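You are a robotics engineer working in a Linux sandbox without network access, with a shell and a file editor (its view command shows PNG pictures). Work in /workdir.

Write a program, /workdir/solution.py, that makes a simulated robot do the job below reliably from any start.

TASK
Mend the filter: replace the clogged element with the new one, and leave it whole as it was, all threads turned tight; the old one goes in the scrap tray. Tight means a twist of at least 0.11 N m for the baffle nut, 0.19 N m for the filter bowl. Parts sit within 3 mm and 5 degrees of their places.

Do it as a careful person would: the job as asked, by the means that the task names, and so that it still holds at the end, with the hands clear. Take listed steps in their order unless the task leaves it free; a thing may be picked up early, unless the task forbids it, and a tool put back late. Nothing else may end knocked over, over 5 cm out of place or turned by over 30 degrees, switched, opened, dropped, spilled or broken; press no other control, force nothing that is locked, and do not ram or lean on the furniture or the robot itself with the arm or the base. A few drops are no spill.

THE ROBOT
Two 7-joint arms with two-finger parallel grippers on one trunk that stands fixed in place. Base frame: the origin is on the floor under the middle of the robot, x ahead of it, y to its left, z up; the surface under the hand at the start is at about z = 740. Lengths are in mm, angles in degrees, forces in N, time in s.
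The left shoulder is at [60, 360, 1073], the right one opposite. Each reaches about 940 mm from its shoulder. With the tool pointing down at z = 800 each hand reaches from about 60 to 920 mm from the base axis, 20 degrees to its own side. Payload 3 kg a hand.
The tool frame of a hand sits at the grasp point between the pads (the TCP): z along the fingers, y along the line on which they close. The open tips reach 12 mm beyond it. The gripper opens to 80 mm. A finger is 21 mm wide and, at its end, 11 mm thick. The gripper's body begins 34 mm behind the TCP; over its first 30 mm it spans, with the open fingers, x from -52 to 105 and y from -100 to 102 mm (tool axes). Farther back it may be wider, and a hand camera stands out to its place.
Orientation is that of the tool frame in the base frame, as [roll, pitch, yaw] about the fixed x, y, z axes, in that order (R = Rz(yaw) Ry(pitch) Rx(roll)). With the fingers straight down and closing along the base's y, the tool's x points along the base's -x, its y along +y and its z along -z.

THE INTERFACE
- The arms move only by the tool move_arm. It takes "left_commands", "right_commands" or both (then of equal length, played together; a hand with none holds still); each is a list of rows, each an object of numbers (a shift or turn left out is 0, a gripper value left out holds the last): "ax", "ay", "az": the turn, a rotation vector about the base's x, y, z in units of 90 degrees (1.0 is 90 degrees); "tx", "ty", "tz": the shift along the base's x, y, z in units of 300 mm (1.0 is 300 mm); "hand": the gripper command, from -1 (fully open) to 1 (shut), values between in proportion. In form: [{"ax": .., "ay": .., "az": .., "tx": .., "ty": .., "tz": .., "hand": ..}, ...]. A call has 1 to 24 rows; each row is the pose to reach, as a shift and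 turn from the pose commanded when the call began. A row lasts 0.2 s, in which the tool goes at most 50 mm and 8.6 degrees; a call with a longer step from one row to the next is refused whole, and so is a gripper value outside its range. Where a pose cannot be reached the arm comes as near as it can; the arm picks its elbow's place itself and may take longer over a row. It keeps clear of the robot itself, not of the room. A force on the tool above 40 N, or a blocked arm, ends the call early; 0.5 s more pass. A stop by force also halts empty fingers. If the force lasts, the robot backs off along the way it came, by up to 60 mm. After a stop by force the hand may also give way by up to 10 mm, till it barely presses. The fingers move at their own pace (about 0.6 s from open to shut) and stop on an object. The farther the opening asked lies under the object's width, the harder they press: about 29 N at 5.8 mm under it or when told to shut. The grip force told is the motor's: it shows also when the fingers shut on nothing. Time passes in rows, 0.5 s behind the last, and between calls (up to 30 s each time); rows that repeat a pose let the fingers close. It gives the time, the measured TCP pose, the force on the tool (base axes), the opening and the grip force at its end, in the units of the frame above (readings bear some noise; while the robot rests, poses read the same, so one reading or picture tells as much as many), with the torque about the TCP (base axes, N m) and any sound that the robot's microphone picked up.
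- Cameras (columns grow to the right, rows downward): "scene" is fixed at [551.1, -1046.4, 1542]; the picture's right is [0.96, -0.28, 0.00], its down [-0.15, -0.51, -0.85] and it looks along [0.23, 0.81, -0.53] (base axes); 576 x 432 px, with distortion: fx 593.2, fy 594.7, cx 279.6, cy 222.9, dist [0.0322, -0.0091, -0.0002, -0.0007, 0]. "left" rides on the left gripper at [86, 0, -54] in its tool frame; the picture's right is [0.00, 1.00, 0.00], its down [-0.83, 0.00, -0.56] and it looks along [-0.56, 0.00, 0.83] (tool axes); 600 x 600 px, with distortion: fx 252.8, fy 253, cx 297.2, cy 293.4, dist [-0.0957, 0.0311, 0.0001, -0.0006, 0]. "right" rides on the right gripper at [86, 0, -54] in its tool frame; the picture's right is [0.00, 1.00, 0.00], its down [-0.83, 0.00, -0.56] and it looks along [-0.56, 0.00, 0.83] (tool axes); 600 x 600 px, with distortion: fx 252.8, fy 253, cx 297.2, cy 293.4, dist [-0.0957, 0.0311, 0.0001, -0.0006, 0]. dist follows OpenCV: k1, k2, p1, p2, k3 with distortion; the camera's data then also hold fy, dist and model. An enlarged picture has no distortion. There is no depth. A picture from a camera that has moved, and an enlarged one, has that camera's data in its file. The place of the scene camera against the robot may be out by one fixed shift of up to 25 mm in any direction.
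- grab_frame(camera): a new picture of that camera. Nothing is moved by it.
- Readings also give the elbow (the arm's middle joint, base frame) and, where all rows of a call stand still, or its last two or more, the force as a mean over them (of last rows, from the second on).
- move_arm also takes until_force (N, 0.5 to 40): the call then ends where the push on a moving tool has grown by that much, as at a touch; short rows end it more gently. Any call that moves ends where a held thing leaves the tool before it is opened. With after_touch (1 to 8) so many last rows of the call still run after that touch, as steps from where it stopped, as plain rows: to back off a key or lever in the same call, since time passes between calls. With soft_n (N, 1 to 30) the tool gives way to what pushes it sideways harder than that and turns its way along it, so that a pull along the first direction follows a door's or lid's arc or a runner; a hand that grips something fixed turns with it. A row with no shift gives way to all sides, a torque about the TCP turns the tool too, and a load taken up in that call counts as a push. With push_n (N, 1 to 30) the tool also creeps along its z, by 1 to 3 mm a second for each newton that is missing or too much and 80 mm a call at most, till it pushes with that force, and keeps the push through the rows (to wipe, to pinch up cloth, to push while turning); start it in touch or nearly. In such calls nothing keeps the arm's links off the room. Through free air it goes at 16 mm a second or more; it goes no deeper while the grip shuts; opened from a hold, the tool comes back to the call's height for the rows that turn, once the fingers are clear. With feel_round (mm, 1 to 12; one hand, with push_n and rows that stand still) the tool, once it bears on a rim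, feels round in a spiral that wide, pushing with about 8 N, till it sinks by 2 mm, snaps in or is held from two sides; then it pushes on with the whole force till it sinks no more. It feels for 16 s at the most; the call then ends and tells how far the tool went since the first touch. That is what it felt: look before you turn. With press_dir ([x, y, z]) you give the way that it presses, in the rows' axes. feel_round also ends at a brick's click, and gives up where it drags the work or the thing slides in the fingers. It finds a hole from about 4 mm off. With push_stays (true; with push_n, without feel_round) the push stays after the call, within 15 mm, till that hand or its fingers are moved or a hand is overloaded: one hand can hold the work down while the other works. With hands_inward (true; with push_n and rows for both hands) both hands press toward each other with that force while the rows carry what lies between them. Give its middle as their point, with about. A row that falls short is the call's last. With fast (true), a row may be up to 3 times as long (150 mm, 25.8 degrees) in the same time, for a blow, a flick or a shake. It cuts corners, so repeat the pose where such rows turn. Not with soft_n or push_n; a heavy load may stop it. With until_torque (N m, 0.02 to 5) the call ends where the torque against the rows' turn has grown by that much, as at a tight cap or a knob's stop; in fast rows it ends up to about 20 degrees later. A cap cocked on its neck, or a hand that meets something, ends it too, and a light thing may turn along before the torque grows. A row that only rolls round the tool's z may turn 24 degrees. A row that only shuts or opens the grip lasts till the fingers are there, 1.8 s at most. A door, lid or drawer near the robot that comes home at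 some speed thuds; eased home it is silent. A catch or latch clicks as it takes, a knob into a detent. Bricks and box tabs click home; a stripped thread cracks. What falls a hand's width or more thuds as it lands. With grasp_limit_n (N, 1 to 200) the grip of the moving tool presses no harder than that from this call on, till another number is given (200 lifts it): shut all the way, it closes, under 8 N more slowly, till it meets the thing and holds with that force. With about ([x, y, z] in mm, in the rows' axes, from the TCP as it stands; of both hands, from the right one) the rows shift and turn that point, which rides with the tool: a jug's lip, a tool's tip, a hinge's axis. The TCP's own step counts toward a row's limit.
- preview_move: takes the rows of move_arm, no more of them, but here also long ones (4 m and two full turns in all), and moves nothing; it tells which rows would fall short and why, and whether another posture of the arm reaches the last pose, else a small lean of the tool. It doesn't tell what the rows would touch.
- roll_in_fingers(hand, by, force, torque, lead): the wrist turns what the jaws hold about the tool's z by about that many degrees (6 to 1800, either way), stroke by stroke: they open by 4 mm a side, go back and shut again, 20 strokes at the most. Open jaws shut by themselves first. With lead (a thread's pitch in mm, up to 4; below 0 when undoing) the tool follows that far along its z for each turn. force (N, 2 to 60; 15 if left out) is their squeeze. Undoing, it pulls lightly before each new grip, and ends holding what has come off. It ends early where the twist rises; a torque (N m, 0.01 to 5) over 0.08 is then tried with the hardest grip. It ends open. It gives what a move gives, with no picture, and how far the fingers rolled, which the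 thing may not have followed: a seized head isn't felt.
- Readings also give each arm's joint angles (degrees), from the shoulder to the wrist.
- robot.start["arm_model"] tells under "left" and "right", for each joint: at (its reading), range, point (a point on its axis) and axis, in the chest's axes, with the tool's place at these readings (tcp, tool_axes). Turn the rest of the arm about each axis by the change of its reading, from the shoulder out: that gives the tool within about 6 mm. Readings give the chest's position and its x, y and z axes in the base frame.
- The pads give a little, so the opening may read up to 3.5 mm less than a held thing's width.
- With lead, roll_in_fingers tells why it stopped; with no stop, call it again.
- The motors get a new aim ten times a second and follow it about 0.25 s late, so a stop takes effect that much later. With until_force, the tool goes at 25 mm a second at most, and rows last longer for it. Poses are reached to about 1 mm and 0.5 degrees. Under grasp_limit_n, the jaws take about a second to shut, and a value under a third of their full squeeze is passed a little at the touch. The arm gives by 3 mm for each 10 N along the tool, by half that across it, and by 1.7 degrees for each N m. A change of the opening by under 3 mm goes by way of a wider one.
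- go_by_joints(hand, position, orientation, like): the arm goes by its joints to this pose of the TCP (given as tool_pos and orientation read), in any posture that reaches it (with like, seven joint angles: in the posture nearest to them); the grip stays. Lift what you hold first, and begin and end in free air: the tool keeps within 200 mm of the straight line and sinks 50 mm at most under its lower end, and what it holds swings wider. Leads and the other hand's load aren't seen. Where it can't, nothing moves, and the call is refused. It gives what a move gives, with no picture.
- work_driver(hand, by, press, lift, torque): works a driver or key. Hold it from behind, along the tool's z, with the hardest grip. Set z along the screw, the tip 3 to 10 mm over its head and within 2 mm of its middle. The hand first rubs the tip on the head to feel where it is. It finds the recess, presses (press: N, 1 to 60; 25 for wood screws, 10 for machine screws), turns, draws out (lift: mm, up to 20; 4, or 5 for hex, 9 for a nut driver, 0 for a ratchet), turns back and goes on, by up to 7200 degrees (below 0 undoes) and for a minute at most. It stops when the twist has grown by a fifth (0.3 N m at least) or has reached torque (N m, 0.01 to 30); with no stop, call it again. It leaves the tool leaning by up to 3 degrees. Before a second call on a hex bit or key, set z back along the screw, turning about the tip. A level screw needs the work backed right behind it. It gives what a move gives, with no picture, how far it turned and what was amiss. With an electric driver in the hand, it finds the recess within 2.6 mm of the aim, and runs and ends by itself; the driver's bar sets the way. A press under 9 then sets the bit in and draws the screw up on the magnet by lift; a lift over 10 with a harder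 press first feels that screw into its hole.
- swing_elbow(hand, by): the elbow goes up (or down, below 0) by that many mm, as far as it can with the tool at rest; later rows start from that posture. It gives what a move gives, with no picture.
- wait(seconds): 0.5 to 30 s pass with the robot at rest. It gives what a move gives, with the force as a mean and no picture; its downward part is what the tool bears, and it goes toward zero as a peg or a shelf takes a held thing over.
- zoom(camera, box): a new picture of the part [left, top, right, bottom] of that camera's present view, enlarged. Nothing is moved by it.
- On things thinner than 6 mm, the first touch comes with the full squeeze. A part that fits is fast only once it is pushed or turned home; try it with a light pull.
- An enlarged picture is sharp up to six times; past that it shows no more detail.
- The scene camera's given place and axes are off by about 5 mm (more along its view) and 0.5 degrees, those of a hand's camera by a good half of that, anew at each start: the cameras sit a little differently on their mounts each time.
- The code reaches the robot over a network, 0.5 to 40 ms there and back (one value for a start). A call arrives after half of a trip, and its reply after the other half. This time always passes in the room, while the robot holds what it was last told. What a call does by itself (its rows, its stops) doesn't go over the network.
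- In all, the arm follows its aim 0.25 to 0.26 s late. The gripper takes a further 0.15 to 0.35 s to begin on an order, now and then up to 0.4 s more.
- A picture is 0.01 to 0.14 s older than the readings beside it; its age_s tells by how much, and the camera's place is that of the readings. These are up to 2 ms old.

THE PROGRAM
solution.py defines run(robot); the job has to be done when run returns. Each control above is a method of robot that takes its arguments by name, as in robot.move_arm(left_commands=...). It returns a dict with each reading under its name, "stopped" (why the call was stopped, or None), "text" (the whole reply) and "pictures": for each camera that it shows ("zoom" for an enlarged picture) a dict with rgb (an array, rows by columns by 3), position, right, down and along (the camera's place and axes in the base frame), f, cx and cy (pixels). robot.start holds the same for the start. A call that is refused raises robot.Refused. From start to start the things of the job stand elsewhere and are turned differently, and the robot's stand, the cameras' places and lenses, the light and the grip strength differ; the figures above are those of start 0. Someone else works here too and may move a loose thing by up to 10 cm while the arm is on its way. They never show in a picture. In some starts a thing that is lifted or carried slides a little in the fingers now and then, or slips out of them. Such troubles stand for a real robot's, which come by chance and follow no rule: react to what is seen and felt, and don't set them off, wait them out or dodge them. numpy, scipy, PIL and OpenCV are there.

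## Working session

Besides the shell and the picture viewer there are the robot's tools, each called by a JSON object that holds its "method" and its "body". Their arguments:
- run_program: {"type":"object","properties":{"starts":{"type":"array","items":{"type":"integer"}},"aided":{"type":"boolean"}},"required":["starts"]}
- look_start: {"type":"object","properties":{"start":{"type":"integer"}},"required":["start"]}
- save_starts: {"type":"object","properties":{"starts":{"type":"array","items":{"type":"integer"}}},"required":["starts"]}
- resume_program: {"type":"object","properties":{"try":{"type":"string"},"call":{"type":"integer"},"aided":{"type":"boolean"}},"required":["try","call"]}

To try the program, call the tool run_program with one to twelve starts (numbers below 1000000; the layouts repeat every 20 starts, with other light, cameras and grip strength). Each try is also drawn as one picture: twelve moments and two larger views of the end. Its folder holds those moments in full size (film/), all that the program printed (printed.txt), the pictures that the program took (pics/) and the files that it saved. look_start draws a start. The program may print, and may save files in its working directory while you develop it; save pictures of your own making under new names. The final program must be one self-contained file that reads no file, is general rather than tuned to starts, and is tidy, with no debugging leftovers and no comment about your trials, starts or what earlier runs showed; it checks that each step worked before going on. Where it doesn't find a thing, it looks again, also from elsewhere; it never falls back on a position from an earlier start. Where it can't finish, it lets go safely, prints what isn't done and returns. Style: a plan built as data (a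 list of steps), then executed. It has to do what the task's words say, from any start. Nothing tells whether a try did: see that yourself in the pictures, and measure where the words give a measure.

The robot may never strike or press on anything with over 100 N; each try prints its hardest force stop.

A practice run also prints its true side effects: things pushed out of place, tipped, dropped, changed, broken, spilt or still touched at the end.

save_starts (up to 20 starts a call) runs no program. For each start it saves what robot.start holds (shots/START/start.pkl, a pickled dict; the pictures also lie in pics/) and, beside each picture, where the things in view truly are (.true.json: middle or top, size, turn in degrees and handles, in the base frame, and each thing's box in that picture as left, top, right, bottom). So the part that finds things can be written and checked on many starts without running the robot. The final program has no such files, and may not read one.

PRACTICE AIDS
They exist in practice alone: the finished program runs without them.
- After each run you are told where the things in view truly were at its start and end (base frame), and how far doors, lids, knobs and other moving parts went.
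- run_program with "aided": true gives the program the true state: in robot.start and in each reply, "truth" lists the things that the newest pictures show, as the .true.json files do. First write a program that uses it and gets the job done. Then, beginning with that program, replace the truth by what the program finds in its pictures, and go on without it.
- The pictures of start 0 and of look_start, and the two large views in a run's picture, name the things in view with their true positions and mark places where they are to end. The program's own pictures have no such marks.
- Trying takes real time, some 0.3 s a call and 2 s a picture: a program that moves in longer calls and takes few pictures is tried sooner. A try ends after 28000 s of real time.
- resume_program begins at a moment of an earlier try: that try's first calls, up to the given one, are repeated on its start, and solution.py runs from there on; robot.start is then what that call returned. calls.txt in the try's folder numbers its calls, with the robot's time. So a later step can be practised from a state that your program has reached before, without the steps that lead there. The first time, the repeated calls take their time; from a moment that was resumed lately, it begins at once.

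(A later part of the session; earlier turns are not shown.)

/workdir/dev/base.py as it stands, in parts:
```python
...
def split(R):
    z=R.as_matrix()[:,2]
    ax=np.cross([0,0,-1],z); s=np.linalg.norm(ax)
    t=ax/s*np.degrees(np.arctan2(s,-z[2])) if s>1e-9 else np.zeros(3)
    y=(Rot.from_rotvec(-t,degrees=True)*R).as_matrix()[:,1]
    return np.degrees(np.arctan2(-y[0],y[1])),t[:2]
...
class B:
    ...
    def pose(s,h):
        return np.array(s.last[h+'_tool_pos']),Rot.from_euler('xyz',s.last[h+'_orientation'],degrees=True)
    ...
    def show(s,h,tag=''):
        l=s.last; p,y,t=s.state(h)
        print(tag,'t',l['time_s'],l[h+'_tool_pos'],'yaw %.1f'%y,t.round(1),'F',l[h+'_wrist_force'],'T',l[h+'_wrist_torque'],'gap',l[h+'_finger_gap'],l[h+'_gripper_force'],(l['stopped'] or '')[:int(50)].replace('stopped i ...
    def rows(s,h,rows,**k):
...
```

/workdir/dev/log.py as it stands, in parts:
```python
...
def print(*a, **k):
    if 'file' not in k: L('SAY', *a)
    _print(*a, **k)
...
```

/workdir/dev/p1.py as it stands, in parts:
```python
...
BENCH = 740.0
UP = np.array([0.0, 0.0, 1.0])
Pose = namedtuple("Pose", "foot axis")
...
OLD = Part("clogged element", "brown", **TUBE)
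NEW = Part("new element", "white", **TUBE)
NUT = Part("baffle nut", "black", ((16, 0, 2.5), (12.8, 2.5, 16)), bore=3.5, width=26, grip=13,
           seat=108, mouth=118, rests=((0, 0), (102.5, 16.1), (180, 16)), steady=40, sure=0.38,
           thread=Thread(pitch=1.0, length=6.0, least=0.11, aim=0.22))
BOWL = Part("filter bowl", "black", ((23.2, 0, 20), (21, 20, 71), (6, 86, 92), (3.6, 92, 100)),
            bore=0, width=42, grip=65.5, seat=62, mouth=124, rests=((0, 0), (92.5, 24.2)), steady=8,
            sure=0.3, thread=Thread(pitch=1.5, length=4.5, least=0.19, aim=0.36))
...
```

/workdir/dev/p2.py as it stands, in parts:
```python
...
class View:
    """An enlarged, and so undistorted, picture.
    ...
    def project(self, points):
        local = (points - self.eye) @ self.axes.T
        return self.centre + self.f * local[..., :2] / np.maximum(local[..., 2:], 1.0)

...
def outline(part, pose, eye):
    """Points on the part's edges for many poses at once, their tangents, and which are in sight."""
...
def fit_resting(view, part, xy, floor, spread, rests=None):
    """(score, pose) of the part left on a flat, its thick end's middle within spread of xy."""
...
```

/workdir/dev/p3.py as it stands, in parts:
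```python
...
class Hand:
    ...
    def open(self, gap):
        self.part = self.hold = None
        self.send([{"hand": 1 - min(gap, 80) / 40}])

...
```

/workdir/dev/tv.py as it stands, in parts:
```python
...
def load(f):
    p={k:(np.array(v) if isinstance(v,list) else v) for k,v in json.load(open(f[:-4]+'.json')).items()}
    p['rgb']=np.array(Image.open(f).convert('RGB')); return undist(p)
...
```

```bash
cd /workdir; for s in 0 1 7 53; do echo == $s; grep "CYCLE\|PULL\|TURN\|TROUBLE\|unscrew \[" runs/016_start$s/log.txt | cut -c8-105 | sed 's/the commanded.*//; s/(array//; s/stopped in row/row/; s/hand): the/:/' | awk '/CYCLE|unscrew/{printf "\n"}{printf "%s; ",$0}' | cut -c1-520; done
```

```text
== 0
PULL 6  up 7.7 -0.4; 
unscrew [764.9 -99.9] cpu 0.3; 
CYCLE filter bowl 3 drop 1 ([ 765., -100.,  857.]), 0); TURN 120 lift 2 did 120 -0.8 -0.01 878.5 None; PULL 5  up 5.5 -0.1; 
CYCLE filter bowl 0 drop 0 ([ 765., -100.,  857.]), 0); PULL 5 stopped up 0.1 0.4; PULL 9  up 7.4 -1.0; 
CYCLE filter bowl 1 drop 1 ([ 765., -100.,  857.]), 0); TURN 60 lift 0 did 8 1.0 -0.1 876.0 row 2 (right : torque grew by the amount a; PULL 5 stopped up 0.0 0.6; PULL 9 stopped up 0.0 -0.8; PULL 14 stopped up 0.1 0.6; TURN -200 lift 0 did -200 0.4 -0.03 875.4 None; TURN 240 lift 0 did 240 -0.1 -0.02 876.4 None; TURN 200 lift 2 did 200 0.6 -0.02 879.5 None; PULL 5  up 5.2 -0.7; 
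CYCLE filter bowl 2 drop 0 ([ 765., -100.,  857.]), 0); TURN -90 lift 0 did -90 0.3 -0.03 874.8 None; TURN 200 lift 0 did 200 -0.1 0.02 875.3 None; PULL 5  up 7.0 -0.5; 
CYCLE filter bowl 3 drop 1 ([ 765., -100.,  857.]), 0); TURN 120 lift 2 did 120 -1.0 -0.04 877.5 None; PULL 5  up 6.5 -0.6; PULL 6  up 6.3 -0.1; 
unscrew [765.  -99.8] cpu 0.4; 
CYCLE baffle nut 3 drop 1 ([ 765., -100.,  862.]), 0); TURN 120 lift 2 did 120 0.0 -0.01 873.1 None; PULL 5  up 5.4 0.0; 
CYCLE baffle nut 0 drop 0 ([ 765., -100.,  862.]), 0); PULL 5  up 6.1 -0.5; 
CYCLE baffle nut 1 drop 1 ([ 765., -100.,  862.]), 0); TURN 60 lift 0 did 10 -0.3 -0.03 870.7 row 2 (right : torque grew by the amoun; PULL 5 stopped up 0.0 0.0; PULL 9 stopped up 0.0 -0.2; PULL 14 stopped up 0.0 0.7; TURN -200 lift 0 did -200 0.2 0.0 870.3 None; TURN 240 lift 0 did 240 -2.1 -0.04 871.5 None; TURN 200 lift 2 did 200 0.1 0.01 873.7 None; PULL 5  up 5.9 0.8; 
CYCLE baffle nut 2 drop 0 ([ 765., -100.,  862.]), 0); TURN -90 lift 0 did -90 1.1 -0.03 870.4 None; TURN 200 lift 0 did 200 -0.6 0.01 870.8 None; PULL 5  up 5.9 0.0; 
CYCLE baffle nut 3 drop 1 ([ 765., -100.,  862.]), 0); TURN 120 lift 2 did 120 0.2 0.04 872.8 None; PULL 5  up 6.3 0.3; 
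== 1
PULL 6  up 6.7 0.6; 
unscrew [ 764.9 -249.9] cpu 0.3; 
CYCLE filter bowl 3 drop 1 ([ 765., -250.,  857.]), 0); TURN 120 lift 2 did 120 0.0 0.01 877.7 None; PULL 5  up 6.4 -0.3; 
CYCLE filter bowl 0 drop 0 ([ 765., -250.,  857.]), 0); PULL 5 stopped up 0.3 0.3; PULL 9  up 7.2 0.2; 
CYCLE filter bowl 1 drop 1 ([ 765., -250.,  857.]), 0); TURN 60 lift 0 did 12 0.4 -0.05 876.1 row 2 (right : torque grew by the amount; PULL 5 stopped up 0.0 0.0; PULL 9 stopped up 0.0 0.8; PULL 14 stopped up 0.0 1.0; TURN -200 lift 0 did -200 0.0 -0.06 875.5 None; TURN 240 lift 0 did 240 0.7 -0.01 876.3 None; TURN 200 lift 2 did 200 -0.1 0.02 879.4 None; PULL 5  up 5.8 -0.6; 
CYCLE filter bowl 2 drop 0 ([ 765., -250.,  857.]), 0); TURN -90 lift 0 did -90 -0.8 0.01 875.3 None; TURN 200 lift 0 did 200 0.5 -0.03 875.8 None; PULL 5  up 6.8 -0.8; 
CYCLE filter bowl 3 drop 1 ([ 765., -250.,  857.]), 0); TURN 120 lift 2 did 120 -0.6 0.03 877.4 None; PULL 5  up 6.7 0.0; PULL 6 stopped up 0.0 -0.8; PULL 6  up 7.2 -0.6; 
unscrew [ 765. -250.] cpu 0.4; 
CYCLE baffle nut 3 drop 1 ([ 765., -250.,  862.]), 0); TURN 120 lift 2 did 11 0.4 0.01 871.6 row 2 (right : torque grew by the amount; PULL 5 stopped up 0.2 0.2; PULL 9  up 7.4 -0.8; 
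CYCLE baffle nut 0 drop 0 ([ 765., -250.,  862.]), 0); PULL 5 stopped up 0.3 0.1; PULL 9  up 8.3 0.0; 
CYCLE baffle nut 1 drop 1 ([ 765., -250.,  862.]), 0); TURN 60 lift 0 did 31 -0.7 -0.01 870.7 row 3 (right : torque grew by the amoun; PULL 5 stopped up 0.0 0.6; PULL 9 stopped up 0.0 0.2; PULL 14 stopped up 0.0 -0.2; TURN -200 lift 0 did -200 -0.4 0.02 870.6 None; TURN 240 lift 0 did 240 0.3 -0.02 871.7 None; TURN 200 lift 2 did 200 -0.3 -0.01 874.3 None; PULL 5  up 5.6 0.8; 
CYCLE baffle nut 2 drop 0 ([ 765., -250.,  862.]), 0); TURN -90 lift 0 did -90 0.8 0.01 870.5 None; TURN 200 lift 0 did 200 -1.0 -0.03 870.9 None; PULL 5  up 6.6 0.1; 
CYCLE baffle nut 3 drop 1 ([ 765., -250.,  862.]), 0); TURN 120 lift 2 did 120 -0.8 0.01 872.5 None; PULL 5  up 6.7 -0.8; 
== 7
PULL 6  up 6.1 -1.1; 
unscrew [765.   -0.1] cpu 0.3; 
CYCLE filter bowl 1 drop 0 ([765.,   0., 857.]), 0); TURN 60 lift 0 did 19 0.9 -0.11 875.0 row 3 (right : torque grew by the amount; PULL 5 stopped up 0.0 0.2; PULL 9 stopped up 0.0 -0.1; PULL 14 stopped up 0.0 -0.4; TURN -200 lift 0 did -200 0.5 0.0 874.3 None; TURN 240 lift 0 did 240 -0.2 0.0 875.3 None; TURN 200 lift 2 did 200 2.0 0.05 879.3 None; PULL 5  up 5.7 -1.3; 
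CYCLE filter bowl 2 drop 1 ([765.,   0., 857.]), 0); TURN -90 lift 0 did -90 1.1 -0.01 874.6 None; TURN 200 lift 0 did 200 -0.3 -0.01 875.6 None; PULL 5  up 6.6 -1.8; 
CYCLE filter bowl 3 drop 0 ([765.,   0., 857.]), 0); TURN 120 lift 2 did 7 -0.2 -0.04 876.2 row 2 (right : torque grew by the amoun; PULL 5 stopped up 0.0 -0.1; PULL 9 stopped up 0.0 0.6; PULL 14 stopped up 0.0 -0.4; TURN -200 lift 0 did -200 0.6 -0.03 875.0 None; TURN 240 lift 0 did 240 -0.4 0.03 875.8 None; TURN 200 lift 2 did 200 0.1 -0.04 879.1 None; PULL 5  up 6.2 -0.5; 
CYCLE filter bowl 0 drop 1 ([765.,   0., 857.]), 0); PULL 5 stopped up 0.1 -0.1; PULL 9  up 8.5 -0.4; 
CYCLE filter bowl 1 drop 0 ([765.,   0., 857.]), 0); TURN 60 lift 0 did 5 0.6 -0.03 875.7 row 2 (right : torque grew by the amount ; PULL 5 stopped up 0.1 -0.2; PULL 9 stopped up 0.0 -0.4; PULL 14 stopped up 0.0 -0.4; TURN -200 lift 0 did -200 3.0 -0.01 875.8 None; TURN 240 lift 0 did 240 2.9 -0.04 876.8 None; TURN 200 lift 2 did 200 -1.0 0.0 877.8 None; PULL 5  up 7.2 -0.8; PULL 6 stopped up 0.0 -0.6; PULL 6  up 6.9 0.3; 
unscrew [765.1  -0.1] cpu 0.4; 
CYCLE baffle nut 1 drop 0 ([765.,   0., 862.]), 0); TURN 60 lift 0 did 34 0.2 -0.01 870.3 row 3 (right : torque grew by the amount; PULL 5 stopped up 0.1 0.6; PULL 9 stopped up 0.0 -0.1; PULL 14 stopped up 0.0 0.5; TURN -200 lift 0 did -200 0.0 -0.02 870.1 None; TURN 240 lift 0 did 240 0.4 0.01 871.4 None; TURN 200 lift 2 did 200 0.0 0.0 872.9 None; PULL 5  up 6.3 -0.4; 
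CYCLE baffle nut 2 drop 1 ([765.,   0., 862.]), 0); TURN -90 lift 0 did -90 0.2 -0.03 870.2 None; TURN 200 lift 0 did 200 0.0 -0.01 870.6 None; PULL 5  up 6.6 0.1; 
CYCLE baffle nut 3 drop 0 ([765.,   0., 862.]), 0); TURN 120 lift 2 did 120 1.4 0.0 871.3 None; PULL 5  up 6.6 -0.1; 
CYCLE baffle nut 0 drop 1 ([765.,   0., 862.]), 0); PULL 5 stopped up 0.0 -0.1; PULL 9 stopped up 0.0 0.0; PULL 14 stopped up 0.0 0.1; PULL 20 stopped up 0.1 0.0; TURN -200 lift 0 did -200 -0.2 -0.06 870.3 None; TURN 240 lift 0 did 240 -0.3 0.04 871.4 None; TURN 200 lift 2 did 200 0.0 -0.02 874.2 None; PULL 5  up 5.7 -0.5; 
CYCLE baffle nut 1 drop 0 ([765.,   0., 862.]), 0); TURN 60 lift 0 did 31 0.2 -0.01 870.3 row 3 (right : torque grew by the amount; PULL 5 stopped up 0.1 0.1; PULL 9 stopped up 0.0 0.2; PULL 14 stopped up 0.1 0.0; TURN -200 lift 0 did -200 -0.5 0.0 870.2 None; TURN 240 lift 0 did 240 0.3 -0.02 871.3 None; TURN 200 lift 2 did 200 0.0 -0.01 874.3 None; PULL 5  up 6.2 -0.6; 
== 53
PULL 6  up 6.7 -0.6; 
unscrew [ 765.  -149.8] cpu 0.4; 
CYCLE filter bowl 1 drop 0 ([ 765., -150.,  857.]), 0); TURN 60 lift 0 did 5 0.3 -0.08 875.7 row 2 (right : torque grew by the amount ; PULL 5 stopped up 0.0 -0.2; PULL 9 stopped up 0.0 0.0; PULL 14 stopped up 0.1 0.4; TURN -200 lift 0 did -200 4.3 -0.07 876.7 None; TURN 240 lift 0 did 240 2.8 0.0 877.6 None; TURN 200 lift 2 did 200 1.2 -0.03 879.8 None; PULL 5  up 5.5 -0.2; 
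CYCLE filter bowl 2 drop 1 ([ 765., -150.,  857.]), 0); TURN -90 lift 0 did -90 1.5 0.03 875.9 None; TURN 200 lift 0 did 200 1.0 -0.03 876.3 None; PULL 5  up 5.0 -0.3; 
CYCLE filter bowl 3 drop 0 ([ 765., -150.,  857.]), 0); TURN 120 lift 2 did 120 1.6 0.0 880.3 None; PULL 5  up 4.4 0.3; 
CYCLE filter bowl 0 drop 1 ([ 765., -150.,  857.]), 0); PULL 5 stopped up 0.0 0.8; PULL 9  up 8.6 -1.5; 
CYCLE filter bowl 1 drop 0 ([ 765., -150.,  857.]), 0); TURN 60 lift 0 did 5 0.7 -0.04 876.1 row 2 (right : torque grew by the amount ; PULL 5 stopped up 0.0 0.7; PULL 9 stopped up 0.0 -0.3; PULL 14 stopped up 0.1 0.0; TURN -200 lift 0 did -200 -0.5 -0.08 875.2 None; TURN 240 lift 0 did 240 -0.4 -0.06 877.1 None; TURN 200 lift 2 did 200 0.2 0.0 879.9 None; PULL 5  up 6.1 -1.0; PULL 6 stopped up 0.0 -0.7; PULL 6  up 5.9 -0.3; 
unscrew [ 765.  -150.2] cpu 0.4; 
CYCLE baffle nut 1 drop 0 ([ 765., -150.,  862.]), 0); TURN 60 lift 0 did 7 -0.2 -0.02 869.6 row 2 (right : torque grew by the amount; PULL 5 stopped up 0.0 -0.4; PULL 9 stopped up 0.0 -0.5; PULL 14 stopped up 0.1 -1.3; TURN -200 lift 0 did -200 0.0 -0.02 869.3 None; TURN 240 lift 0 did 240 -0.5 -0.02 870.1 None; TURN 200 lift 2 did 200 1.4 -0.03 873.0 None; PULL 5  up 5.4 -0.3; 
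CYCLE baffle nut 2 drop 1 ([ 765., -150.,  862.]), 0); TURN -90 lift 0 did -90 -0.8 0.0 869.6 None; TURN 200 lift 0 did 200 -0.2 0.0 870.6 None; PULL 5  up 5.7 0.2; 
CYCLE baffle nut 3 drop 0 ([ 765., -150.,  862.]), 0); TURN 120 lift 2 did 120 1.8 0.02 872.7 None; PULL 5  up 4.8 0.6; 
CYCLE baffle nut 0 drop 1 ([ 765., -150.,  862.]), 0); PULL 5 stopped up 0.3 -0.4; PULL 9  up 6.0 -0.3; 
CYCLE baffle nut 1 drop 0 ([ 765., -150.,  862.]), 0); TURN 60 lift 0 did 15 0.2 -0.02 871.0 row 3 (right : torque grew by the amount; PULL 5 stopped up 0.0 -0.8; PULL 9 stopped up 0.0 -1.2; PULL 14 stopped up 0.0 -0.7; TURN -200 lift 0 did -200 2.0 -0.04 871.0 None; TURN 240 lift 0 did 240 2.3 -0.02 871.8 None; TURN 200 lift 2 did 200 -0.2 -0.01 874.6 None; PULL 5  up 5.7 -0.4; 
```

```bash
cd /workdir; cat runs/015_start58/pics/026_zoom.json | head -c 700; echo; cat > dev/data.py <<'EOF'
import pickle,json,glob,re,sys,os
from PIL import Image
exec(''.join(open(f'/workdir/dev/p{i}.py').read() for i in (1,2,3,4)))
np.set_printoptions(suppress=True,precision=1,linewidth=200)
BY={p.name:p for p in (BOWL,NUT,OLD,NEW)}
class Run:
    def __init__(s,run):
        s.run=run; s.meta=pickle.load(open(f'runs/{run}/meta.pkl','rb'))
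        calls=[l.split() for l in open(f'runs/{run}/calls.txt')]
        fs=sorted(glob.glob(f'runs/{run}/pics/*_zoom.png'),key=lambda f:int(re.findall(r'(\d+)_zoom',f)[0]))
        s.files=dict(zip(sorted(s.meta),fs)); s.lines=[l for l in open(f'runs/{run}/log.txt') if '   . ' not in l]
    def view(s,n):
        f=s.files[n]; j=json.load(open(f[:-4]+'.json')); m=s.meta[n]
        pic={k:np.array(j[k]) for k in ('position','right','down','along')}; pic.update(f=j.get('f',j.get('fx')),cx=j['cx'],cy=j['cy'],rgb=np.array(Image.open(f).convert('RGB')))
        return View(pic,m['mount'],m['grey'])
    def events(s,kind):
        for l in s.lines:
            m=re.match(r'\s*[\d.]+ %s (\w+ \w+) pic (\d+) '%kind,l)
            if m and int(m[2]) in s.files: yield BY[m[1]],int(m[2]),l
    def truth(s,n,part):
        t=s.meta[n]['truth'].get(part.name); return t and (np.array(t['centre']),t['tilt'])
def runs(*pats): return [Run(os.path.basename(r)) for p in pats for r in sorted(glob.glob('runs/'+p)) if os.path.exists(r+'/meta.pkl')]
def overlay(view,part,pose,col=(0,255,0),im=None):
    im=view.picture['rgb'].copy() if im is None else im
    p,t,sh=outline(part,Pose(pose.foot[None],pose.axis[None]),view.eye)
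    for q in view.project(p[0][sh[0]]): cv2.circle(im,(int(round(q[0])),int(round(q[1]))),2,col,-1)
    return im
def sheet(ims,cols,size,out='pics/z.png'):
    W=Image.new('RGB',(size*cols,size*((len(ims)+cols-1)//cols)))
    for i,im in enumerate(ims): W.paste(Image.fromarray(im).resize((size,size)),(size*(i%cols),size*(i//cols)))
    W.save(out)
EOF
python3 - <<'EOF'
exec(open('dev/data.py').read())
ims=[]
for run,n in (('015_start58',22),('015_start58',451),('015_start65',369)):
    r=Run(run); v=r.view(n); c,t=r.truth(n,BOWL); print(v.picture['rgb'].shape,c)
    ims.append(overlay(v,BOWL,Pose(c-[0,0,50],UP)))
r=Run('015_start65'); v=r.view(379); s,p=fit_resting(v,BOWL,np.array([620,-115]),BENCH,12); ims.append(overlay(v,BOWL,p))
sheet(ims,2,760)
EOF
```

```text
{"position": [730.0, -176.2, 985.1], "right": [-0.9081, 0.4187, 0.0013], "down": [0.347, 0.7507, 0.5622], "along": [0.2345, 0.5109, -0.827], "f": 1015.1, "cx": 304.7, "cy": 430.0, "age_s": 0.019}
(600, 600, 3) [ 765. -100.  852.]
(600, 600, 3) [ 765. -100.  857.]
(600, 600, 3) [ 684. -331.  790.]
```

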